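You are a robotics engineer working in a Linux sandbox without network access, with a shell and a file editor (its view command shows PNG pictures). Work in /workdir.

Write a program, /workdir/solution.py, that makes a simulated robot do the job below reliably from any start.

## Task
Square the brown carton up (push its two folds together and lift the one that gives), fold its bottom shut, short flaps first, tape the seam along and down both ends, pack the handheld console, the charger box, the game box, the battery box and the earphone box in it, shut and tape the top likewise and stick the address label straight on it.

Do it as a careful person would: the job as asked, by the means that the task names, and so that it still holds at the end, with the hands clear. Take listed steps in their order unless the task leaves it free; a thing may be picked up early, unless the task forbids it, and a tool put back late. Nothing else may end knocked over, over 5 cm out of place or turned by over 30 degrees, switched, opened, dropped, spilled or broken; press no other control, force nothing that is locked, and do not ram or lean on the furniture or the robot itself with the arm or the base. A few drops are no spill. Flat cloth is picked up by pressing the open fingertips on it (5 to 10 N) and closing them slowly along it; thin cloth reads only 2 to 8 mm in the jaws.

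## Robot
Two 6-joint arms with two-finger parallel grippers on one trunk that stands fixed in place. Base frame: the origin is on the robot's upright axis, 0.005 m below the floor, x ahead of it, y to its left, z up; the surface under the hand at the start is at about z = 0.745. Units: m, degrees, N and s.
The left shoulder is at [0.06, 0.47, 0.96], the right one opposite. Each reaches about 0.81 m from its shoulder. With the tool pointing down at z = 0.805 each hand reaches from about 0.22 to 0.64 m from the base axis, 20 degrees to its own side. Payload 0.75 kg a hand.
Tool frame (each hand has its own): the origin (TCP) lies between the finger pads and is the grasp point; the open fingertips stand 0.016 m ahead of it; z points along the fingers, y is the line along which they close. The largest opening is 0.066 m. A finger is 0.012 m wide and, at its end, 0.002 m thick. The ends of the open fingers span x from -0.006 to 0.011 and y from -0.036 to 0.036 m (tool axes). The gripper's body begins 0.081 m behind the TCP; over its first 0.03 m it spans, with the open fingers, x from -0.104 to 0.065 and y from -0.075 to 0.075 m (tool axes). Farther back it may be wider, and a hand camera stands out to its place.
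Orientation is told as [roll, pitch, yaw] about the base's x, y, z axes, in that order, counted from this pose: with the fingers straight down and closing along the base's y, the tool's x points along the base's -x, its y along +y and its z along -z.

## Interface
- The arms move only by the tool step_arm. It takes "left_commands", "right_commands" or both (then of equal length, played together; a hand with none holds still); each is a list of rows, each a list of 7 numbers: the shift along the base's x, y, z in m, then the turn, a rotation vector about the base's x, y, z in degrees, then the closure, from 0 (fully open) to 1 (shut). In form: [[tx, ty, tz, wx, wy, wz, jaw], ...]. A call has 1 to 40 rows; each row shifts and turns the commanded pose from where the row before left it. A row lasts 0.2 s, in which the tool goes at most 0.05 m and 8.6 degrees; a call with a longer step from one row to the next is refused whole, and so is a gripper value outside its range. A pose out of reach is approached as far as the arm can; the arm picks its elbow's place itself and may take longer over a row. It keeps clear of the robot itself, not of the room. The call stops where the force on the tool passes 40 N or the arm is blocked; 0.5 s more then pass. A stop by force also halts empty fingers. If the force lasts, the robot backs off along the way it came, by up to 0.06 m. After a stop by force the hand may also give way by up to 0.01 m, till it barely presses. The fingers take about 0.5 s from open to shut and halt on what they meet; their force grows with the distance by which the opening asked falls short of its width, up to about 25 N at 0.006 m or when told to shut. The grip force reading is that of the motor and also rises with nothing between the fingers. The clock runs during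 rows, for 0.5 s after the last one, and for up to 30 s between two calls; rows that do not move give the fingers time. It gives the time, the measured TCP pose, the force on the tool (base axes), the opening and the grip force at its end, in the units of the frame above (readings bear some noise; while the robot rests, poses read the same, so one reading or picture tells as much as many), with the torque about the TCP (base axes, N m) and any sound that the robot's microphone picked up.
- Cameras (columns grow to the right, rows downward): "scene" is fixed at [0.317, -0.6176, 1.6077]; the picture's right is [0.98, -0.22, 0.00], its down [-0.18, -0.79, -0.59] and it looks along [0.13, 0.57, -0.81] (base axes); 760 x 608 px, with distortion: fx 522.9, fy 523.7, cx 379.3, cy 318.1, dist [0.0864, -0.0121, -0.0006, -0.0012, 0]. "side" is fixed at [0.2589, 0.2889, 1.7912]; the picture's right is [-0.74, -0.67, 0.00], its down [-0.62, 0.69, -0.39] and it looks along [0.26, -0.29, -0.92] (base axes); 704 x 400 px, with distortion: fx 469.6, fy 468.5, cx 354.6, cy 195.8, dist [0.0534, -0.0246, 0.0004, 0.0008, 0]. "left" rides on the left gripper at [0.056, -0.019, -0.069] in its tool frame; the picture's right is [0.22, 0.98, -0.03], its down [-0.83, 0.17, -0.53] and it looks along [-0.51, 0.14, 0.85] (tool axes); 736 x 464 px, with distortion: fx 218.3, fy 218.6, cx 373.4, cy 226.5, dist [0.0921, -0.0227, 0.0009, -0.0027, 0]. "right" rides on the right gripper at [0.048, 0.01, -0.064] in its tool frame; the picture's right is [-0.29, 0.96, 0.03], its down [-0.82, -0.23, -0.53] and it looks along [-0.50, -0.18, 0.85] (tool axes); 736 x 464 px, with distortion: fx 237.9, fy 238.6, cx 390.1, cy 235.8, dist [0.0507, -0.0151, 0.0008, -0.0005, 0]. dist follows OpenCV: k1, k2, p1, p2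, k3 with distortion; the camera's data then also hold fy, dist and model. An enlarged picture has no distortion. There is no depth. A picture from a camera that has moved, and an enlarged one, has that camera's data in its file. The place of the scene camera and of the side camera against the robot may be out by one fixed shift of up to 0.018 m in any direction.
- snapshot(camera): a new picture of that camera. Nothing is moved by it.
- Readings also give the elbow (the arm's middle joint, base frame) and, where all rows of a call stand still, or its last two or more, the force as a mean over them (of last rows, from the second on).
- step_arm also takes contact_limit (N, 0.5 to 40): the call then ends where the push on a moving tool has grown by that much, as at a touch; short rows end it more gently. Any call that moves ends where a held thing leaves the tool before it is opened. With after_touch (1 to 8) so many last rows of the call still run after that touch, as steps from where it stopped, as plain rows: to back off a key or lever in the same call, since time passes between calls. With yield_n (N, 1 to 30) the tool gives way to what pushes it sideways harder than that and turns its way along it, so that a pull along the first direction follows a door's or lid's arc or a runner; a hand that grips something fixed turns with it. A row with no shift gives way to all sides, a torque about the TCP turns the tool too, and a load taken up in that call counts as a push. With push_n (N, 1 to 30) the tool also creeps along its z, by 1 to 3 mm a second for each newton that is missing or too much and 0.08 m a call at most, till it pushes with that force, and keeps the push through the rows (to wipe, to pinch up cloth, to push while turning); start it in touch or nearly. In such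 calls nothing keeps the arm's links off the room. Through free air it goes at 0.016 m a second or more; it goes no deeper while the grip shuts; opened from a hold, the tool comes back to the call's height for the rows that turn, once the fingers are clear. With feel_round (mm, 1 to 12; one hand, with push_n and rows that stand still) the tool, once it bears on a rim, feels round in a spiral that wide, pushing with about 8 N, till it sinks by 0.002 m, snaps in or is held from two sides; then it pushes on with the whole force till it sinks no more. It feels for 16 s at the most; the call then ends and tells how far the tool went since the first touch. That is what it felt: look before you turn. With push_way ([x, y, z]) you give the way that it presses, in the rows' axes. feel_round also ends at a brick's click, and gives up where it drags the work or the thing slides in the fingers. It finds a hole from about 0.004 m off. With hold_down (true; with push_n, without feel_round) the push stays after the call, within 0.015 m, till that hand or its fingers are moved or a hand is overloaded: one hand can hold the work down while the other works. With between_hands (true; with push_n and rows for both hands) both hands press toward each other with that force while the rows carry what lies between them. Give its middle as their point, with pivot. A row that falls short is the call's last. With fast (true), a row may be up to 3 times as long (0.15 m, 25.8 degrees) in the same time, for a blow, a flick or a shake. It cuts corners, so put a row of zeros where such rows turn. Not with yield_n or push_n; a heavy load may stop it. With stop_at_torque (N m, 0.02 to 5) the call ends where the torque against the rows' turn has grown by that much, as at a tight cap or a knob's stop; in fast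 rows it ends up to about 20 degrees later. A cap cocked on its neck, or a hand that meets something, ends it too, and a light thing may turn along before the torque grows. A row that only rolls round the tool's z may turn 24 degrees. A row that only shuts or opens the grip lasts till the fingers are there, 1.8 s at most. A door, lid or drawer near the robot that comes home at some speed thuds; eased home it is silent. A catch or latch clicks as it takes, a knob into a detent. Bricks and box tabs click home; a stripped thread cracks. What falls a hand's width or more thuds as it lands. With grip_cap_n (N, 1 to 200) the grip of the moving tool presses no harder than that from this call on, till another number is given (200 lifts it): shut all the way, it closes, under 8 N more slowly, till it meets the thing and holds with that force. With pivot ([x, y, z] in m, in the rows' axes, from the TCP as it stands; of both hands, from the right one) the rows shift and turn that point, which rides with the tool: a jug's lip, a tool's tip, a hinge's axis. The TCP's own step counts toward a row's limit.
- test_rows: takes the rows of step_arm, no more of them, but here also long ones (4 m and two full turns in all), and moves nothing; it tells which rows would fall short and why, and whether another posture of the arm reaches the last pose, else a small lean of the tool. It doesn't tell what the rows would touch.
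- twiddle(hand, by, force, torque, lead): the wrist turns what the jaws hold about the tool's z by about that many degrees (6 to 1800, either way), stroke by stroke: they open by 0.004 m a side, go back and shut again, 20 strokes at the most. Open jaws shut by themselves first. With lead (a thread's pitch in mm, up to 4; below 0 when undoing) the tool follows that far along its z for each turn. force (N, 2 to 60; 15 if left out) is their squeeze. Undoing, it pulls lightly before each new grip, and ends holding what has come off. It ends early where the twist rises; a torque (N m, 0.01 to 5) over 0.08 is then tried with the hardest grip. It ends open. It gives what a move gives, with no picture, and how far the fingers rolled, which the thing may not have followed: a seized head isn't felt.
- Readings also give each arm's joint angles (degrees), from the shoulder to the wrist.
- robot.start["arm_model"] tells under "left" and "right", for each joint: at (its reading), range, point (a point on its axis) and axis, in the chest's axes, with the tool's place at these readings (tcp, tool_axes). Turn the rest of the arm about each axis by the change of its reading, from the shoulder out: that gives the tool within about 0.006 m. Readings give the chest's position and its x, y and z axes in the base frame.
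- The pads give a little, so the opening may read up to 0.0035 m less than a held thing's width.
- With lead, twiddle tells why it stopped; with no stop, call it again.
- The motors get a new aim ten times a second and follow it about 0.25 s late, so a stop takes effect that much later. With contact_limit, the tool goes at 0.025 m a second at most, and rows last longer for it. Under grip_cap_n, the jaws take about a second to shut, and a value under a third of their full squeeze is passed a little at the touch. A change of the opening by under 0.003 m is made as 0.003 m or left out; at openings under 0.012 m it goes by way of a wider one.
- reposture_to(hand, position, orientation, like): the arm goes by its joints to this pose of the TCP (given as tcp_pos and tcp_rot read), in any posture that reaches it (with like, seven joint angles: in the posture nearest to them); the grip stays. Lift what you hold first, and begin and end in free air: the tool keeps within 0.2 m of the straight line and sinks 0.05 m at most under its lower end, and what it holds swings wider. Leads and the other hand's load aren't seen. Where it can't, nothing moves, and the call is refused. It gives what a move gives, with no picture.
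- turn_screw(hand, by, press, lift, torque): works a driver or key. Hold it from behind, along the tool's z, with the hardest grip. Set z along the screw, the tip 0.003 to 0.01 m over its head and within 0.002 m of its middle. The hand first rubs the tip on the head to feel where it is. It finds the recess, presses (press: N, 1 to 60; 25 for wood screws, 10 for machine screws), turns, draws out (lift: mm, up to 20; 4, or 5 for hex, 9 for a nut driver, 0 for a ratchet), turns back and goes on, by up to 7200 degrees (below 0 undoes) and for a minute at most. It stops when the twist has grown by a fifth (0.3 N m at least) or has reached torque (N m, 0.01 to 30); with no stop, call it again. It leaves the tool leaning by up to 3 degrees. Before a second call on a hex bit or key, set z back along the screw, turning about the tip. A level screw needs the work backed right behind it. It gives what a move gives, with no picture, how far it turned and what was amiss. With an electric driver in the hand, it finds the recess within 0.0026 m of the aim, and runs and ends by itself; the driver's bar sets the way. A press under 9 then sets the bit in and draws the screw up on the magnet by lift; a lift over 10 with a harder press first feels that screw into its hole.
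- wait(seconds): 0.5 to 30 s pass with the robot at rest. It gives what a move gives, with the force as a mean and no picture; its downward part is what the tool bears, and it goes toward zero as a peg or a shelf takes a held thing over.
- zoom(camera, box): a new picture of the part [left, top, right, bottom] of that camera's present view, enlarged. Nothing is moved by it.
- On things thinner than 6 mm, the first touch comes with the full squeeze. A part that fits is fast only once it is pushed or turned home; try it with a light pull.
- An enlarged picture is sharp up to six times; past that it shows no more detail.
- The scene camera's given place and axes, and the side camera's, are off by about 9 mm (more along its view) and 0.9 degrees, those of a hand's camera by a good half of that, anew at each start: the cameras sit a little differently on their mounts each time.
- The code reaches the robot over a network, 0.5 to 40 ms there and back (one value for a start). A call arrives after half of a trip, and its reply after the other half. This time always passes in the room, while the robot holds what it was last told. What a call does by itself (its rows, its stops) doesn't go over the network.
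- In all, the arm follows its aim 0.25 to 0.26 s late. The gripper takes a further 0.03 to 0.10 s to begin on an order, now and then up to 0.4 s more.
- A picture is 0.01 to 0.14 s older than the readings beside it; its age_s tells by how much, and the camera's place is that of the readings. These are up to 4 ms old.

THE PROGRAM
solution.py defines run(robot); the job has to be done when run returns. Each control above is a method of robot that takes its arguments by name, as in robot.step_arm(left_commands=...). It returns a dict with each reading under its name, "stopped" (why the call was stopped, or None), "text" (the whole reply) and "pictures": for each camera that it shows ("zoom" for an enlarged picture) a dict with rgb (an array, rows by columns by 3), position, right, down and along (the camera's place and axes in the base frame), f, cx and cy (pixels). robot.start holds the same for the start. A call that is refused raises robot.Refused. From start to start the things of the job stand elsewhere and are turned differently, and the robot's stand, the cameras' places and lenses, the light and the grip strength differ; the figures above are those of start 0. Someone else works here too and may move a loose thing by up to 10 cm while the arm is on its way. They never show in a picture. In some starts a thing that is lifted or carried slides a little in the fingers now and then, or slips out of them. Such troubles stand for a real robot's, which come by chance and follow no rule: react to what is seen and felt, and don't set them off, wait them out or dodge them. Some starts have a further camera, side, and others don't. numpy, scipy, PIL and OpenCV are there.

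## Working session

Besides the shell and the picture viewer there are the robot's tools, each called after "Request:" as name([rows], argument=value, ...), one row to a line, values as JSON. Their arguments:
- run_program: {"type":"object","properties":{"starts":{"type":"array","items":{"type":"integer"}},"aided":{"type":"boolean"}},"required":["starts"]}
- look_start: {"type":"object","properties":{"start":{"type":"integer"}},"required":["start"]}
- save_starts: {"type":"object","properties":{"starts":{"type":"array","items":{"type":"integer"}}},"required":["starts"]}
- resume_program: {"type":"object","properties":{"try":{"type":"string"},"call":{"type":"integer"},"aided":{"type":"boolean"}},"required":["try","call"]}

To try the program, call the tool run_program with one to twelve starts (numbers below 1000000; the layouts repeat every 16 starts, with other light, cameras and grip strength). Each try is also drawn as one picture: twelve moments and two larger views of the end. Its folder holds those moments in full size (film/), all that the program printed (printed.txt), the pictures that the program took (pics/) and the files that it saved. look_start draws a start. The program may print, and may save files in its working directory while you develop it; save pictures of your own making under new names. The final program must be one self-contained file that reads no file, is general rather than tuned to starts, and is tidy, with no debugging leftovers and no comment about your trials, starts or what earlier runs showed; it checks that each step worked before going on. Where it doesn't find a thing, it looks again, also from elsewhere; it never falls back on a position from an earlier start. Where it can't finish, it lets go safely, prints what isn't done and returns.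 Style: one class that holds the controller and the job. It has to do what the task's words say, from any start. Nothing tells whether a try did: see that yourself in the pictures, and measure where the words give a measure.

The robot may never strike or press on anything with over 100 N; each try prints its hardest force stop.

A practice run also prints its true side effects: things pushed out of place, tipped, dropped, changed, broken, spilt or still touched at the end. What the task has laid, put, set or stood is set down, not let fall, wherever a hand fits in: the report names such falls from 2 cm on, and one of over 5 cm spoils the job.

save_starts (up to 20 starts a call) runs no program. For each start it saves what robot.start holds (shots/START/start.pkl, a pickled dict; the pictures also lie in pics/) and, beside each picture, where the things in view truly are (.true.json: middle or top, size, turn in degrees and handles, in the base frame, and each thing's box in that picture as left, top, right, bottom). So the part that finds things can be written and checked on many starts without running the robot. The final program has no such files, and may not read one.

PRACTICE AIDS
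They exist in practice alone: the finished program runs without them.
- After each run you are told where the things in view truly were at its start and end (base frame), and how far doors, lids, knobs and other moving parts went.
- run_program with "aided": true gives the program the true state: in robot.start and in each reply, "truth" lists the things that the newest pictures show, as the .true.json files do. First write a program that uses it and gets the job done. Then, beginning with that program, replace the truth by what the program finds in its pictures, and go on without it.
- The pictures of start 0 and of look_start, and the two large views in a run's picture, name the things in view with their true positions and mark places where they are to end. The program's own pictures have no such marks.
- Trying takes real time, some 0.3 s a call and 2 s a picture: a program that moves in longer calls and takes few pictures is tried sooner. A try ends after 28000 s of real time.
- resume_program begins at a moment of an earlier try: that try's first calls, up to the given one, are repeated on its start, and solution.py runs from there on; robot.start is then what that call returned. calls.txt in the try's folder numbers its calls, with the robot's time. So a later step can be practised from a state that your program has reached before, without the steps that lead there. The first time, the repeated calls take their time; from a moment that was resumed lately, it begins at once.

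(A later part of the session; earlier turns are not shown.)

```bash
cd /workdir && ls && wc -l src/* dev/* tools/*
```

```text
dev
pics
runs
shots
solution.py
src
start0
tmp
tools
  191 src/a_head.py
  211 src/b_core.py
   25 dev/e1.py
   10 dev/e10.py
   15 dev/e11.py
   12 dev/e12.py
   13 dev/e13.py
   10 dev/e14.py
   18 dev/e15.py
   15 dev/e16.py
   16 dev/e17.py
   10 dev/e18.py
   22 dev/e19.py
   20 dev/e2.py
   12 dev/e20.py
   10 dev/e21.py
   24 dev/e22.py
   10 dev/e23.py
   23 dev/e24.py
   16 dev/e25.py
   16 dev/e26.py
   24 dev/e3.py
   14 dev/e4.py
   16 dev/e5.py
    7 dev/e6.py
    8 dev/e7.py
   12 dev/e8.py
   11 dev/e9.py
   25 dev/kin.py
   60 dev/lib0.py
  179 dev/lib1.py
   26 tools/ba.py
   48 tools/base.py
   26 tools/dry.py
   10 tools/fit.py
    4 tools/last.sh
   15 tools/mont.py
   56 tools/sfm.py
 1240 total
```

```bash
cd /workdir && cat src/a_head.py src/b_core.py
```

```text
"""Erects, packs, tapes and labels a carton with two soft-jointed arms.

Places are in the base frame (m) and angles in degrees. A hand's place is the
point midway between its fingertips.
"""
from collections import namedtuple

import cv2
import numpy as np
from scipy import sparse
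from scipy.sparse.csgraph import connected_components
from scipy.spatial.transform import Rotation

X, Y, Z = np.eye(3)
HANDS = ("left", "right")
SIDE = {"left": 1, "right": -1}

# The arms: links, joint ranges, and how the soft joints trail their command.
SHOULDER = {hand: np.array([0.06, 0.47 * SIDE[hand], 0.96]) for hand in HANDS}
UPPER_ARM, FOREARM, HAND, TIP = np.array([0.0595, 0, 0.3]), 0.3, 0.2157, 0.016
MIRROR = {"left": np.array([-1, 1, 1, -1, 1, -1]), "right": np.ones(6)}
LOWEST = np.array([-170, -100, 22, -172, 10, -173])
HIGHEST = np.array([170, 68, 172, 172, 123, 173])
GIVE = np.array([0.35, 0.216, 0.25, 0.65, 0.4, 3.0])  # degrees per N m
SAG = np.array([0, 0.21, 0.11, 0.48, 0.25, 0])  # degrees per N m of the arm's own weight
STICTION = np.array([0.15, 0.6, 0.42, 0.16, 0.22, 0.2])  # degrees
DRAG = np.array([0.15, 0.8, 1.05, 0.04, 0.17, 0.01])  # N m of friction in the force reading
DOWN = np.diag([-1.0, 1, -1])

# Postures (right arm; mirrored for the left) from which the hand cameras see the leaflet and the table.
SURVEY = []

Aim = namedtuple("Aim", "place axes jaw push", defaults=(None,) * 4)
Arm = namedtuple("Arm", "place axes elbow wrist points hinges")
View = namedtuple("View", "camera place axes focal centre lens rgb")


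def unit(v):
    return np.asarray(v, float) / np.linalg.norm(v, axis=-1, keepdims=True)


def lean(a, b, degrees):
    """The direction a, leaned toward the perpendicular direction b."""
    angle = np.radians(degrees)[..., None]
    return np.cos(angle) * a + np.sin(angle) * b


def turn(vector):
    """The matrix of a rotation vector in degrees."""
    return Rotation.from_rotvec(np.radians(vector)).as_matrix()


def turn_of(matrix):
    return np.degrees(Rotation.from_matrix(matrix).as_rotvec())


def heading(v):
    return np.degrees(np.arctan2(v[1], v[0]))


def wrap(degrees, period=360):
    return (degrees + period / 2) % period - period / 2


def tool(along, closing):
    """Tool axes with the fingers along one direction and closing along another."""
    z = unit(along)
    y = unit(closing - z * np.dot(closing, z))
    return np.column_stack([np.cross(y, z), y, z])


def forward(hand, q):
    """The arm at joint angles q, with a point on each joint's axis and that axis."""
    base, upper, fore, roll, pitch, spin = turn(np.array([Z, Y, Y, Z, Y, Z]) * np.asarray(q)[:, None])
    upper = base @ upper
    fore = upper @ fore
    roll = fore @ roll
    axes = roll @ pitch @ spin
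    elbow = SHOULDER[hand] + upper @ UPPER_ARM
    wrist = elbow + FOREARM * fore[:, 2]
    return Arm(wrist + HAND * axes[:, 2], axes, elbow, wrist,
               np.array([SHOULDER[hand], SHOULDER[hand], elbow, wrist, wrist, wrist]),
               np.array([Z, upper[:, 1], upper[:, 1], fore[:, 2], roll[:, 1], axes[:, 2]]))


def inverse(hand, place, axes):
    """Joint angles for a pose; out of reach, those of the stretched arm."""
    wrist = place - HAND * axes[:, 2] - SHOULDER[hand]
    upper, crank = np.linalg.norm(UPPER_ARM), np.arctan2(UPPER_ARM[0], UPPER_ARM[2])
    bend = np.arccos(np.clip((wrist @ wrist - upper ** 2 - FOREARM ** 2) / (2 * upper * FOREARM), -1, 1))
    lift = np.arctan2(np.hypot(*wrist[:2]), wrist[2]) - np.arctan2(FOREARM * np.sin(bend), upper + FOREARM * np.cos(bend))
    m = (turn(Z * heading(wrist)) @ turn(Y * np.degrees(lift + bend))).T @ axes
    return np.degrees([np.arctan2(wrist[1], wrist[0]), lift - crank, bend + crank, np.arctan2(m[1, 2], m[0, 2]),
                       np.arccos(np.clip(m[2, 2], -1, 1)), np.arctan2(m[2, 1], -m[2, 0])])


def leeway(q):
    """Degrees by which a posture keeps off the joints' ends and the singular postures."""
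    return min(np.min(q - LOWEST), np.min(HIGHEST - q))


def jacobian(arm):
    """Joint torques for a unit force (first three columns) and torque at the fingertips."""
    return np.hstack([np.cross(arm.hinges, arm.place - arm.points), arm.hinges])


def own_weight(arm):
    """Joint torques of the arm's own weight."""
    masses = ((arm.elbow, 8, 2), (arm.wrist, 4, 3), (arm.wrist + 0.1 * arm.axes[:, 2], 8, 6))
    return sum(np.cross(arm.hinges, at - arm.points) @ (-weight * Z) * (np.arange(6) < joints) for at, weight, joints in masses)


def project(view, points):
    """Pixels of points; those behind or beside the camera land far outside the picture."""
    local = (points - view.place).astype(np.float32) @ view.axes.astype(np.float32)
    depth = np.maximum(local[..., 2], 1e-4)
    x, y = np.clip(local[..., 0] / depth, -9, 9), np.clip(local[..., 1] / depth, -9, 9)
    k1, k2, p1, p2 = view.lens[:4]
    r = np.minimum(x * x + y * y, 3.5)
    gain = 1 + k1 * r + k2 * r * r
    return np.stack([(x * gain + 2 * p1 * x * y + p2 * (r + 2 * x * x)) * view.focal[0] + view.centre[0],
                     (y * gain + 2 * p2 * x * y + p1 * (r + 2 * y * y)) * view.focal[1] + view.centre[1]], -1)


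def in_sight(view, points, pixels):
    height, width = view.rgb.shape[:2]
    return ((pixels[..., 0] > 3) & (pixels[..., 0] < width - 4) & (pixels[..., 1] > 3) & (pixels[..., 1] < height - 4)
            & (unit(points - view.place) @ view.axes[:, 2] > 0.5))


def resample(view, points):
    """The colours at a grid of points, and which of these are in the picture."""
    pixels = project(view, points)
    return cv2.remap(view.rgb, pixels, None, cv2.INTER_CUBIC, borderMode=cv2.BORDER_REPLICATE), in_sight(view, points, pixels)


def grid(middle, across, down, half_width, half_height, step):
    a, b = np.meshgrid(np.arange(-half_width, half_width, step), np.arange(-half_height, half_height, step))
    return middle + a[..., None] * across + b[..., None] * down


def landmarks(view, plane):
    """Features of a picture laid flat on a plane: their places on it, and their descriptors."""
    middle, across, down, half_width, half_height = plane
    points = grid(*plane, 0.001)
    flat, seen = resample(view, points)
    flat = cv2.cvtColor(flat, cv2.COLOR_RGB2GRAY)
    seen &= np.abs(unit(points - view.place) @ np.cross(across, down)) > 0.3
    sift = cv2.SIFT_create(700, 3, 0.025, enable_precise_upscale=True)
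    keys = list({key.pt: key for key in sift.detect(flat, seen.astype(np.uint8)) if key.size < 25}.values())
    for key in keys:
        key.angle = 0
    if len(keys) < 10:
        return np.zeros((0, 3)), np.zeros((0, 128))
    keys, codes = sift.compute(flat, keys)
    at = np.array([key.pt for key in keys]) * 0.001 - [half_width, half_height]
    return middle + at @ np.array([across, down]), np.sqrt(codes / np.maximum(codes.sum(1, keepdims=True), 1))


def pair_up(views, marks, flat):
    """Index pairs of the landmarks that two views share."""
    (points_a, codes_a), (points_b, codes_b) = marks
    if len(points_a) and len(points_b):
        unlike = 2 - 2 * codes_a @ codes_b.T
        unlike[(points_a ** 2).sum(1)[:, None] + (points_b ** 2).sum(1) - 2 * points_a @ points_b.T > 0.16 ** 2] = 2
        b, best = unlike.argmin(1), np.partition(unlike, 1, 1)
        a = np.flatnonzero((best[:, 0] < np.minimum(0.6 * best[:, 1], 0.2)) & (unlike.argmin(0)[b] == np.arange(len(b))))
        if len(a) >= 10:
            rays = [(points - view.place) @ view.axes for view, points in zip(views, (points_a[a], points_b[b[a]]))]
            rays = [ray[:, :2] / ray[:, 2:] for ray in rays]
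            agree = (cv2.findHomography(*rays, cv2.RANSAC, 0.005) if flat
                     else cv2.findEssentialMat(*rays, np.eye(3), cv2.RANSAC, 0.99, 0.004))[1]
            if agree is not None and agree.sum() >= 10:
                return np.column_stack([a, b[a]])[agree.ravel() > 0]
    return np.zeros((0, 2), int)


def sightings(views):
    """Landmarks seen from three views or more: each sighting's view, landmark and rough place."""
    leaflet = (np.array([0.8, 0.08, 0.87]), -Y, -unit([0.6, 0, 0.8]), 0.42, 0.28)
    table = (np.array([0.48, 0.03, 0.785]), -Y, -X, 0.62, 0.28)
    marks = [landmarks(view, plane) for plane in (leaflet, table) for view in views]
    first, n = np.cumsum([0] + [len(points) for points, _ in marks]), len(views)
    links = np.vstack([pair_up((views[a % n], views[b % n]), (marks[a], marks[b]), a < n) + first[[a, b]]
                       for a in range(2 * n) for b in range(a - a % n, a)])
    which = connected_components(sparse.coo_matrix((np.ones(len(links)), links.T), (first[-1],) * 2), False)[1]
    seen_from = np.repeat(np.arange(2 * n) % n, np.diff(first))
    count, distinct = np.bincount(which), np.bincount(np.unique(which * n + seen_from) // n)
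    keep = ((count >= 3) & (distinct >= 0.9 * count))[which]
    return seen_from[keep], np.unique(which[keep], return_inverse=True)[1], np.vstack([points for points, _ in marks])[keep]


class Job:
    """The controller of both arms, their eyes, and the steps of the job."""

    def __init__(self, robot):
        self.robot = robot
        self.now = robot.start
        self.sounds = []
        self.fixed = [camera for camera in ("scene", "side") if camera in robot.start["pictures"]]
        self.offset = {hand: np.zeros(6) for hand in HANDS}  # true minus read joint angles
        self.mount = {camera: np.zeros(6) for camera in (*HANDS, *self.fixed)}  # true minus given seat (mm, degrees)
        self.jaw = {hand: 0.0 for hand in HANDS}
        self.load = {hand: 0.0 for hand in HANDS}
        self.goal, self.command, self.push, self.way = {}, {}, {}, {}
        for hand in HANDS:
            self.take_over(hand)

    # ------------------------------------------------------------------ arms

    def call(self, control, **arguments):
        reply = getattr(self.robot, control)(**arguments)
        if "left_tcp_pos" in reply:
            self.now = reply
        for line in reply["text"].splitlines():
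            if line.startswith("heard:"):
                self.sounds += line[6:].replace(",", " ").split()
        return reply

    def reading(self, hand):
        """The hand's place and axes as the motors tell them."""
        axes = Rotation.from_euler("xyz", self.now[hand + "_tcp_rot"], degrees=True).as_matrix() @ DOWN
        return self.now[hand + "_tcp_pos"] + TIP * axes[:, 2], axes

    def joints(self, hand):
        return inverse(hand, *self.reading(hand)) + self.offset[hand]

    def pose(self, hand):
        return forward(hand, self.joints(hand))

    def width(self, hand):
        return self.now[hand + "_width"]

    def force(self, hand):
        """The force on the hand, without its load and the joints' friction."""
        arm = self.pose(hand)
        friction = DRAG + [0, 0.085 * abs(own_weight(arm)[1]), 0, 0, 0, 0]
        phantom = np.linalg.lstsq(jacobian(arm), self.way[hand] * friction, rcond=None)[0][:3]
        return self.now[hand + "_wrist_force"] + phantom + self.load[hand] * Z

    def lead(self, hand, q):
        """The TCP command under which the arm stands at q, given its load, push and way of motion."""
        arm = forward(hand, q)
        torque, weight = jacobian(arm)[:, :3] @ (self.push[hand] + self.load[hand] * Z), own_weight(arm)
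        stiction = STICTION + [0, 0.07 * abs(weight[1] - torque[1]), 0, 0, 0, 0]
        arm = forward(hand, q - self.offset[hand] - SAG * weight + stiction * self.way[hand] + GIVE * torque)
        return arm.place - TIP * arm.axes[:, 2], arm.axes

    def take_over(self, hand):
        """Starts afresh from where the arm has come to rest under its weight."""
        self.goal[hand] = self.joints(hand)
        self.push[hand] = np.zeros(3)
        self.way[hand] = np.clip(SAG * own_weight(self.pose(hand)) / STICTION, -1, 1)
        self.command[hand] = self.lead(hand, self.goal[hand])

    def trim(self, hand, share=0.6):
        """Corrects the book-kept command by where the arm stands in free air."""
        (place, axes), (seen_place, seen_axes) = self.command[hand], self.lead(hand, self.joints(hand))
        self.command[hand] = place + share * (seen_place - place), turn(share * turn_of(seen_axes @ axes.T)) @ axes

    def play(self, paths):
        """Runs lists of (joint angles, jaw, push), one for each hand that moves, side by side."""
        for hand, path in paths.items():
            postures = np.array([self.goal[hand]] + [step[0] for step in path])
            if min(map(leeway, postures)) < min(0, leeway(postures[0]) - 1) or np.abs(np.diff(postures, axis=0)).max() > 40:
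                raise RuntimeError(f"the {hand} hand cannot get to {forward(hand, postures[-1]).place.round(2)}")
        rows = {hand: [] for hand in paths}
        for i in range(max(map(len, paths.values()))):
            steps = {}
            for hand, path in paths.items():
                q, self.jaw[hand], self.push[hand] = path[min(i, len(path) - 1)]
                self.way[hand] = np.clip(self.way[hand] + (q - self.goal[hand]) / 0.08, -1, 1)
                self.goal[hand] = q
                (old_place, old_axes), (place, axes) = self.command[hand], self.lead(hand, q)
                steps[hand], self.command[hand] = np.r_[place - old_place, turn_of(axes @ old_axes.T)], (place, axes)
            parts = 1 + int(max(max(np.linalg.norm(s[:3]) / 0.0499, np.linalg.norm(s[3:]) / 8.55) for s in steps.values()))
            for hand in paths:
                rows[hand] += [[*(steps[hand] / parts).tolist(), float(self.jaw[hand])]] * parts
        for i in range(0, max(map(len, rows.values())), 40):
            stopped = self.call("step_arm", **{hand + "_commands": rows[hand][i:i + 40] for hand in rows})["stopped"]
            if stopped:
                for hand in HANDS if "force" in stopped else paths:
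                    self.take_over(hand)
                raise RuntimeError(f"the arms were stopped: {stopped}")

    def path(self, hand, aims, shares, wristwise=False):
        """Postures along straight lines through the aims; shares tells for each leg how far along it each one lies."""
        q, jaw, push, path = self.goal[hand], self.jaw[hand], self.push[hand], []
        for aim, leg in zip(aims, shares):
            start = forward(hand, q)
            place, axes = (old if new is None else new for old, new in zip(start[:2], aim))
            end, end_push = inverse(hand, place, axes), push if aim.push is None else aim.push * np.ones(3)
            jaw, swing = jaw if aim.jaw is None else aim.jaw, turn_of(axes @ start.axes.T)
            for share in leg:
                at = start.place + share * (place - start.place)
                between = q + share * (end - q) if wristwise else inverse(hand, at, turn(share * swing) @ start.axes)
                for _ in range(5 * wristwise):
                    arm = forward(hand, between)
                    slope = jacobian(arm)[:3, :3]
                    between[:3] += np.degrees(np.linalg.solve(slope @ slope.T + 1e-4 * np.eye(3), slope @ (at - arm.place)))
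                    between[2] = max(between[2], min(q[2], end[2], 50))
                path.append((between, jaw, push + share * (end_push - push)))
            q, push = end, end_push
        return path

    def move(self, left=None, right=None, speed=0.1, spin=30, wristwise=False):
        """Takes the hands through their aims, leg by leg together, at so many m and degrees a second at most.

        Wristwise, the wrist's joints turn evenly; otherwise the tool does."""
        aims = {hand: aim if isinstance(aim, list) else [aim] for hand, aim in zip(HANDS, (left, right)) if aim is not None}
        seconds = np.zeros(max(map(len, aims.values())))
        for hand in aims:
            ends = [(self.goal[hand], None, self.push[hand])] + self.path(hand, aims[hand], [[1]] * len(seconds))
            for i, ((q, _, push), (end, _, end_push)) in enumerate(zip(ends, ends[1:])):
                a, b = forward(hand, q), forward(hand, end)
                swing = max(np.linalg.norm(turn_of(b.axes @ a.axes.T)), np.abs(end - q).max() * (1 if wristwise else 0.6))
                seconds[i] = max(seconds[i], np.linalg.norm(b.place - a.place) / speed, swing / spin, np.linalg.norm(end_push - push) / 20)
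        shares = [np.linspace(0, 1, 2 + int(time / 0.201))[1:] for time in seconds]
        self.play({hand: self.path(hand, aims[hand], shares, wristwise) for hand in aims})

    def fly(self, left=None, right=None, speed=0.2, spin=38):
        """A move through free air, which ends at rest and corrects the command by what is read there."""
        aims = {hand: (aim if isinstance(aim, list) else [aim]) + [Aim()] for hand, aim in zip(HANDS, (left, right)) if aim is not None}
        self.move(**aims, speed=speed, spin=spin, wristwise=True)
        for hand in aims:
            self.trim(hand)

    # ------------------------------------------------------------------ cameras

    def shoot(self, camera, at=None, half=None):
        """A picture with the pose read beside it; a fixed camera's may be enlarged round a place."""
        if at is None:
            picture = self.call("snapshot", camera=camera)["pictures"][camera]
        else:
            whole = self.view(camera, self.robot.start["pictures"][camera], None)
            size = np.array(whole.rgb.shape[1::-1])
            reach = np.minimum(whole.focal[0] * half / np.linalg.norm(at - whole.place) * size / size[1], size / 2)
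            middle = np.clip(project(whole, at), reach, size - reach)
            picture = self.call("zoom", camera=camera, box=[int(edge) for edge in (*(middle - reach), *(middle + reach))])["pictures"]["zoom"]
        return camera, picture, self.reading(camera) if camera in HANDS else None

    def view(self, camera, picture, reading):
        """The picture with the camera's true place and axes."""
        place = np.array(picture["position"])
        axes = Rotation.from_matrix(np.column_stack([picture["right"], picture["down"], picture["along"]])).as_matrix()
        shift, twist = self.mount[camera][:3] / 1000, turn(self.mount[camera][3:])
        if reading is None:
            place, axes = place + shift, twist @ axes
        else:
            arm = forward(camera, inverse(camera, *reading) + self.offset[camera])
            place, axes = arm.place + arm.axes @ ((place - reading[0]) @ reading[1] + shift), arm.axes @ twist @ reading[1].T @ axes
        return View(camera, place, axes, (float(picture["f"]), float(picture.get("fy", picture["f"]))),
                    (float(picture["cx"]), float(picture["cy"])), [float(k) for k in picture.get("dist", [0] * 4)], picture["rgb"])

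    def adjust(self, shots):
        """Finds the joints' offsets and the cameras' seats under which all pictures show the same room.

        Returns for each camera how many of its sightings agree."""
        views = [self.view(*shot) for shot in shots]
        seen_from, which, rough = sightings(views)
        places, axes = (np.array(column) for column in list(zip(*views))[1:3])
        rays = np.einsum("ni,nij->nj", unit(rough - places[seen_from]), axes[seen_from])
        noise = np.array([max(0.5 / view.focal[0], 0.0006) for view in views])[seen_from]
        guess = np.column_stack([np.bincount(which, column) for column in rough.T]) / np.bincount(which)[:, None]
        points = guess.copy()
        unknowns = [(hand, self.offset[hand], i, spread) for hand in HANDS for i, spread in enumerate((1.5, 0.3, 0.3, 3, 3, 3))]
        unknowns += [(camera, seat, i, spread * (1 if camera in HANDS else 2)) for camera, seat in self.mount.items()
                     for i, spread in enumerate((5, 5, 5, 0.4, 0.4, 0.4))]
        prior = np.array([spread ** -2.0 for *_, spread in unknowns])
        for step in range(25):
            views = [self.view(*shot) for shot in shots]
            places, axes = (np.array(column) for column in list(zip(*views))[1:3])
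            if step % 8 == 0:
                effect = np.zeros((len(views), 6, len(unknowns)))
                for k, (camera, values, i, _) in enumerate(unknowns):
                    values[i] += 0.01
                    for v in (v for v, view in enumerate(views) if view.camera == camera):
                        moved = self.view(*shots[v])
                        effect[v, :, k] = np.r_[moved.place - places[v], np.radians(turn_of(moved.axes @ axes[v].T))] / 0.01
                    values[i] -= 0.01
            seen = np.einsum("nij,nj->ni", axes[seen_from], rays)
            reach = points[which] - places[seen_from]
            miss = unit(reach) - seen
            error, tolerance = np.linalg.norm(miss, axis=1) / noise, max(1.2, 40 * 0.75 ** step)
            weight = (1 / (1 + (error / tolerance) ** 2) / noise / tolerance)[:, None, None]
            by_point = weight * (np.eye(3) - seen[:, :, None] * seen[:, None]) / np.linalg.norm(reach, axis=1)[:, None, None]
            by_view = np.concatenate([-by_point, weight * np.cross(np.eye(3), seen[:, None])], 2)
            a = np.column_stack([(by_view @ effect[seen_from]).reshape(-1, len(unknowns)), (weight[:, 0] * miss).ravel()])
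            b = sparse.bsr_matrix((by_point, which, np.arange(len(which) + 1)))
            firmness = np.tile(100.0 * np.eye(3), (len(points), 1, 1))
            np.add.at(firmness, which, by_point @ by_point)
            coupling = b.T @ a
            coupling[:, -1] += 100 * (points - guess).ravel()
            follow = np.linalg.solve(firmness, coupling.reshape(len(points), 3, -1)).reshape(coupling.shape)
            normal = a.T @ a - coupling.T @ follow
            now = np.array([values[i] for _, values, i, _ in unknowns])
            change = -np.linalg.solve(normal[:-1, :-1] + np.diag(prior), normal[:-1, -1] + prior * now)
            points -= (follow @ np.r_[change, 1]).reshape(-1, 3)
            for (_, values, i, _), by in zip(unknowns, change):
                values[i] += by
        return {camera: int(sum(views[v].camera == camera for v in seen_from[error < 2])) for camera in self.mount}
```

```bash
cd /workdir && cat dev/lib1.py
```

```text
import numpy as np, json, time, pickle, cv2
from scipy.spatial.transform import Rotation as Rot
np.set_printoptions(precision=4, suppress=True, linewidth=200)
DOWN=np.diag([-1.,1,-1]); X,Y,Z=np.eye(3)
def unit(v): v=np.asarray(v,float); return v/np.linalg.norm(v)
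def rot(ax,deg): return Rot.from_rotvec(unit(ax)*np.radians(deg)).as_matrix()
def rvec(R): return np.degrees(Rot.from_matrix(R).as_rotvec())
def rmat(v): return Rot.from_rotvec(np.radians(v)).as_matrix()
def aim(z,y):
    z=unit(z); y=np.asarray(y,float); y=unit(y-z*(y@z)); return np.c_[np.cross(y,z),y,z]
def cs(a,b,deg): return np.asarray(a)*np.cos(np.radians(deg))+np.asarray(b)*np.sin(np.radians(deg))
def tip(p,R,j=None): return (np.asarray(p)-0.016*R[:,2],R,j)
exec(open('/workdir/dev/kin.py').read())
FR=np.array([.15,.95,.42,.18,.2,.27])
GIVE=np.array([.35,.216,.25,.65,.4,3])
def sag(q):
    h='right'; p,R,e,w=fk(h,q,True); A=Rz(q[0])@Ry(q[1]+q[2]); c=w+.09*R[:,2]; t=lambda r,a:np.cross(r,-Z)@a
    return np.array([0,2*t(c-SH[h],A[:,1])+2.5*t(e-SH[h],A[:,1]),1.5*t(c-e,A[:,1]),3*t(c-w,A[:,2]),1.5*t(c-w,A@Rz(q[3])@Y),0])
def lead(h,q,fs,F):
    t=jac(h,q)[:3].T@F if F.any() else np.zeros(6); g=sag(q); fr=FR.copy(); fr[1]=.6+.07*abs(g[1]/.21-t[1])
    return q-OFF[h]-g+fr*fs+GIVE*t
OFF=dict(left=np.array([.34,-.02,-.23,-.5,1.92,1.9]),right=np.array([1.22,.03,.09,-3.47,.5,-1.14]))
class Dev:
    def __init__(s,robot,resume=None):
        s.r=robot; s.last=robot.start; s.t0=time.time(); s.F={h:np.zeros(3) for h in SH}
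        if resume:
            s.__dict__.update(pickle.load(open('/workdir/runs/%s.pkl'%resume,'rb')))
        else:
            s.cmd={}; s.des={}; s.jaw={}; s.T={}; s.fs={}; s.bias={}; s.q={}; s.n=0; s.cams=dict(robot.start['pictures']); s.cam0={h:s.pose(h) for h in SH}
            for h in SH:
                s.jaw[h]=0.; s.sync(h); s.bias[h]=np.zeros(6)
                p,R=fk(h,s.q[h]-OFF[h]-sag(s.q[h])); s.cmd[h]=(p,DOWN)
        s.note(robot.start)
    def save(s,tag):
        pickle.dump({k:v for k,v in s.__dict__.items() if k not in('r','last','t0')},open('%s.pkl'%tag,'wb')); print('SAVED',tag,'call',s.n,'t',s.last['time'])
    def call(s,name,**kw):
        r=getattr(s.r,name)(**kw); s.n+=1; s.note(r)
        if 'left_tcp_pos' in r: s.last=r
        return r
    def sync(s,h):
        s.F[h]=np.zeros(3); s.cmd[h]=s.read(h); s.des[h]=s.pose(h); s.q[h]=joints(s.last,h)+OFF[h]; s.fs[h]=np.clip(sag(s.q[h])/FR,-1,1)
    def note(s,r):
        for t in r.get('truth') or []: s.T[t['name']]=t
        s.now={t['name']:t for t in r.get('truth') or []}
    def pose(s,h):
        q=joints(s.last,h); q2=ik(h,*s.read(h),q); return fk(h,(q if q2 is None else q2)+OFF[h])
    def read(s,h):
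        return np.array(s.last[h+'_tcp_pos']),Rot.from_euler('xyz',s.last[h+'_tcp_rot'],degrees=True).as_matrix()@DOWN
    def anchor(s,h):
        p,R=s.pose(h); q=joints(s.last,h); q2=ik(h,p,R,q); q=q if q2 is None else q2
        pa,Ra=fk(h,lead(h,q,s.fs[h],s.F[h])); print('anchor',h,np.round((s.cmd[h][0]-pa)*1e3,1),np.round(rvec(s.cmd[h][1]@Ra.T),1)); s.cmd[h]=(pa,Ra); s.bias[h]=np.zeros(6); s.q[h]=q
    def settle(s,*hs,n=1):
        for i in range(n):
            for h in hs: s.anchor(h)
            s.go(**{h:[(None,None)]*2 for h in hs})
    def go(s,left=None,right=None,v=0.03,w=6.5,ff=1,**kw):
        W={h:(x if isinstance(x,list) else [x]) for h,x in (('left',left),('right',right)) if x is not None}
        n=max(len(x) for x in W.values()); rows={h:[] for h in W}
        for i in range(n):
            seg={};k=1
            for h,x in W.items():
                p,R,j,F=(tuple(x[i])+(None,)*3)[:4] if i<len(x) else (None,)*4
                F0=s.F[h]; s.F[h]=F0 if F is None else F*np.ones(3)
                p0,R0=s.des[h]; p=p0 if p is None else np.array(p,float); R=R0 if R is None else R
                if j is not None: s.jaw[h]=j
                seg[h]=(p0,R0,p-p0,rvec(R@R0.T),F0); s.des[h]=(p,R); k=max(k,int(np.linalg.norm(s.F[h]-F0)/4))
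                k=max(k,int(np.ceil(max(np.linalg.norm(seg[h][2])/v,np.linalg.norm(seg[h][3])/w)-1e-9)))
            for a in range(1,k+1):
                st={}
                for h in W:
                    p0,R0,dp,dr,F0=seg[h]; p,R=p0+dp*a/k,rmat(dr*a/k)@R0; q=ik(h,p,R)
                    if q is None or (q<LO).any() or (q>HI).any() or q[4]<12 or np.abs(q-s.q[h]).max()>40: raise RuntimeError('unreachable %s %s %s'%(h,p,q))
                    if ff: s.fs[h]=np.clip(s.fs[h]+(q-s.q[h])/.08,-1,1)
                    s.q[h]=q
                    F=F0+(s.F[h]-F0)*a/k; p,R=fk(h,lead(h,q,s.fs[h],F)); p=p+s.bias[h][:3]; R=rmat(s.bias[h][3:])@R
                    st[h]=np.r_[p-s.cmd[h][0],rvec(R@s.cmd[h][1].T)]; s.cmd[h]=(p,R)
                m=int(max(1,*[np.ceil(max(np.linalg.norm(x[:3])/.0499,np.linalg.norm(x[3:])/8.55)) for x in st.values()]))
                for h in W: rows[h]+=[list(map(float,st[h]/m))+[float(s.jaw[h])]]*m
        N=len(next(iter(rows.values())))
        for a in range(0,N,40):
            s.call('step_arm',**{h+'_commands':rows[h][a:a+40] for h in W},**kw)
            extra=[l for l in s.last['text'].split('\n') if not l.startswith(('time','left_','right_','chest','left joints','right joints','stops so'))]
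            if extra: print('  !!',extra)
            if s.last['stopped']:
                for h in (SH if 'force' in s.last['text'].split('stopped')[-1][:80] else W): s.sync(h)
                return False
        return True
    def show(s,tag='',*hs):
        for h in hs or SH:
            p,R=s.pose(h); q=joints(s.last,h); qc=ik(h,*s.cmd[h],q)
            print(tag,h[0],np.round(p+.016*R[:,2],3),'err',np.round((p-s.des[h][0])*1000,1),np.round(rvec(R@s.des[h][1].T),1),'F',np.round(s.last[h+'_wrist_force']).astype(int),'w',s.last[h+'_width'],'q',np.round(q).astype(int))
    def snap(s,c): return s.call('snapshot',camera=c)['pictures'][c]
    def zoom(s,c,p,half):
        k=s.cams[c]
        d=np.asarray(p)-k['position']; z=d@k['along']; u=k['cx']+k['f']*(d@k['right'])/z; v=k['cy']+k['f']*(d@k['down'])/z
        H,Wd=k['rgb'].shape[:2]; b=k['f']*half/z; a=b*Wd/H
        return s.call('zoom',camera=c,box=[int(max(0,u-a)),int(max(0,v-b)),int(min(Wd,u+a)),int(min(H,v+b))])['pictures']['zoom']
    def angles(s,tag=''):
        c=s.now.get('brown carton')
        print(tag,' '.join(sorted('%s=%d'%(n[13:].replace(' bottom flap','B').replace(' top flap','T').replace(' wall','W'),t['now']) for n,t in s.now.items() if 'now' in t)), c and (c['centre'],c['yaw'],c['tilt']))
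import builtins
_LOG=open('log.txt','w')
def print(*a,**k): builtins.print(*a,**k,file=_LOG,flush=True)
def frame(d):
    c=d.T['brown carton']; a=np.radians(c['yaw']); u=np.array([np.cos(a),np.sin(a),0]); f=np.cross(Z,u)  # u: to the right, f: away
    C=np.array(c['centre']); C[2]=d.z0
    return C,u,f
def wall(d):
    for n in ('left','right','back'):
        t=d.now.get('brown carton %s wall'%n)
        if t: return 180-t['now'] if n=='back' else t['now']
def campose(d,h,eye,target,up=Z):
    k=d.cams[h]; p0=d.cam0[h]
    Rc=p0[1].T@np.c_[k['right'],k['down'],k['along']]; pc=p0[1].T@(k['position']-p0[0])
    a=unit(np.asarray(target)-eye); A=aim(a,np.cross(up,a)); B=aim(Rc[:,2],Y); R=A@B.T
    return (np.asarray(eye)-R@pc,R)
def hzoom(d,h,P,half):
    k=d.cams[h]; p0=d.cam0[h]; p,R=d.pose(h); Rc=R@p0[1].T@np.c_[k['right'],k['down'],k['along']]; pc=p+R@p0[1].T@(k['position']-p0[0])
    c=Rc.T@(P-pc); u=k['cx']+k['f']*c[0]/c[2]; v=k['cy']+k['f']*c[1]/c[2]; b=k['f']*half/c[2]; a=b*1.58
    return d.call('zoom',camera=h,box=[int(max(0,u-a)),int(max(0,v-b)),int(min(736,u+a)),int(min(464,v+b))])['pictures']['zoom']
def gun(d,tag=''):
    g=d.now.get('red tape gun'); print(tag,'gun',g and (g['centre'],g['yaw'],g['tilt'],g.get('handles')),'w',d.last['right_width'],d.last['right_finger_force'],'F',d.last['right_wrist_force'],d.last['right_moment'])
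def gunpose(d,P,s,tilt):
    a=cs(-Z,-s,tilt); b=cs(-s,Z,tilt); A=np.c_[a,b,np.cross(a,b)]; G=P-A@[.1415,-.0505,0]; R=A@d.held[1].T
    return (G-R@d.held[0],R)
def branch(h,pose,sign):
    q=ik(h,*pose[:2]); w=lambda x:(x+180)%360-180
    return q if sign>0 else np.array([*q[:3],w(q[3]+180),-q[4],w(q[5]+180)])
def viaq(d,h,q1,step=6):
    q0=d.q[h]; n=int(np.abs(q1-q0).max()/step)+1
    return [fk(h,q0+(q1-q0)*i/n) for i in range(1,n+1)]

def swing(d,h,*poses,v=.04,w=7.):
    out=[]; p0=d.des[h][0]; q0=d.q[h]
    for P in poses:
        q1=ik(h,*P[:2])
        if q1 is None: raise RuntimeError('unreachable %s %s'%(h,P[0]))
        n=int(max(np.abs(q1-q0)[3:].max()/w,np.linalg.norm(P[0]-p0)/v))+1
        for i in range(1,n+1):
            q=q0+(q1-q0)*i/n; p=p0+(P[0]-p0)*i/n
            for _ in range(6):
                J=jac(h,q)[:3,:3]; q[:3]+=np.degrees(np.linalg.solve(J.T@J+1e-4*np.eye(3),J.T@(p-fk(h,q)[0]))); q[2]=max(q[2],16)
            out.append(fk(h,q)+tuple(P[2:]))
        out[-1]=tuple(P); p0,q0=P[0],q1
    return out
def fly(d,left=None,right=None):
    return d.go(**{h:swing(d,h,*(x if isinstance(x,list) else [x])) for h,x in (('left',left),('right',right)) if x is not None},v=.045,w=8.4)
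def parts(d):
    for n,t in d.now.items():
        if 'carton' in n: print('   ',n[6:],{k:v for k,v in t.items() if k in('centre','yaw','tilt','now','pivot','axis','top')})
def clamp(M,e,rho,half,F,beta=25,j=0):
    y=cs(np.cross(Z,e),Z,rho); dn=np.cross(y,e)
    return dict(left=tip(M-half*e,aim(cs(e,dn,beta),y),j)+(F*e,),right=tip(M+half*e,aim(cs(-e,dn,beta),-y),j)+(-F*e,))
def seq(L): return {h:[x[h] for x in L] for h in L[0]}
def notch(h,Hg,e,a,r=.055,back=0.,tau=None,gap=.002):
    """upper fingertip on the flap at angle a, lower one just outside the wall"""
    T=r*cs(Z,e,a)-.003*cs(e,-Z,a); ins=T@e+gap
    if tau is None: tau=max(35,np.degrees(np.arccos(np.clip(ins/.068,.26,1))))
    z=cs(-Z,e,tau); up=cs(e,Z,tau); R=aim(z,up if h=='right' else -up)
    return tip(Hg+T-.034*up-back*e,R,0)
def across(Hg,e,a,r=.058,tau=60,j=0):
    T=r*cs(Z,e,a)-.005*cs(e,-Z,a); return tip(Hg+T,aim(cs(-Z,e,tau),np.cross(Z,e)),j)
def along(h,Hg,e,a,r=.055,tau=25):
    T=r*cs(Z,e,a)-.002*cs(e,-Z,a); return tip(Hg+T,aim(cs(-Z,e,tau),e if h=='right' else -e),1)
def box(d,part='bottom'):
    A,B=[np.array(d.T['brown carton %s %s flap'%(n,part)]['pivot']) for n in('back','front')]; l=unit(A-B); l*=np.sign(l[1]); return (A+B)/2,np.cross(l,Z),l
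def walls(M,l,half,F=0,tau=28):
    return {h:tip(M+g*half*l,aim(cs(-Z,-g*l,tau),np.cross(Z,-g*l)),0)+(-g*F*l,) for h,g in(('left',1),('right',-1))}
def regrip(d,tag=''):
    g=d.now.get('red tape gun')
    if not g: return
    p,R=d.pose('right'); G=R.T@(g['centre']-p); H=R.T@(g['handles'][0]-p)
    if not hasattr(d,'held0'): d.held0=d.held
    A=d.held0[1]; r=Rot.align_vectors([H-G],[A@[-.094,-.0172,0]])[0]; d.held=(G,r.as_matrix()@A)
    P=p+R@(G+d.held[1]@[.1415,-.0505,0]); M,e,l=box(d); B=np.c_[e,l,Z]
    print(tag,'slip(abc)',np.round(A.T@r.as_rotvec(degrees=True),1),'roller',np.round((P-M)@B*1e3),'F',np.round(d.last['right_wrist_force']@B),'w',d.last['right_width'],'box',M,round(np.degrees(np.arctan2(e[1],e[0]))),[d.T['brown carton %s bottom flap'%n]['now'] for n in('back','front')],[n for n in d.now if 'tape' in n and 'gun' not in n])
def force(d,h):
    q=joints(d.last,h); g=sag(q)[1]/.21
    return np.array(d.last[h+'_wrist_force'])+np.linalg.solve(jac(h,q).T,d.fs[h]*np.array([.15,.8+.085*g,1.05,.04,.17,.01]))[:3]
```

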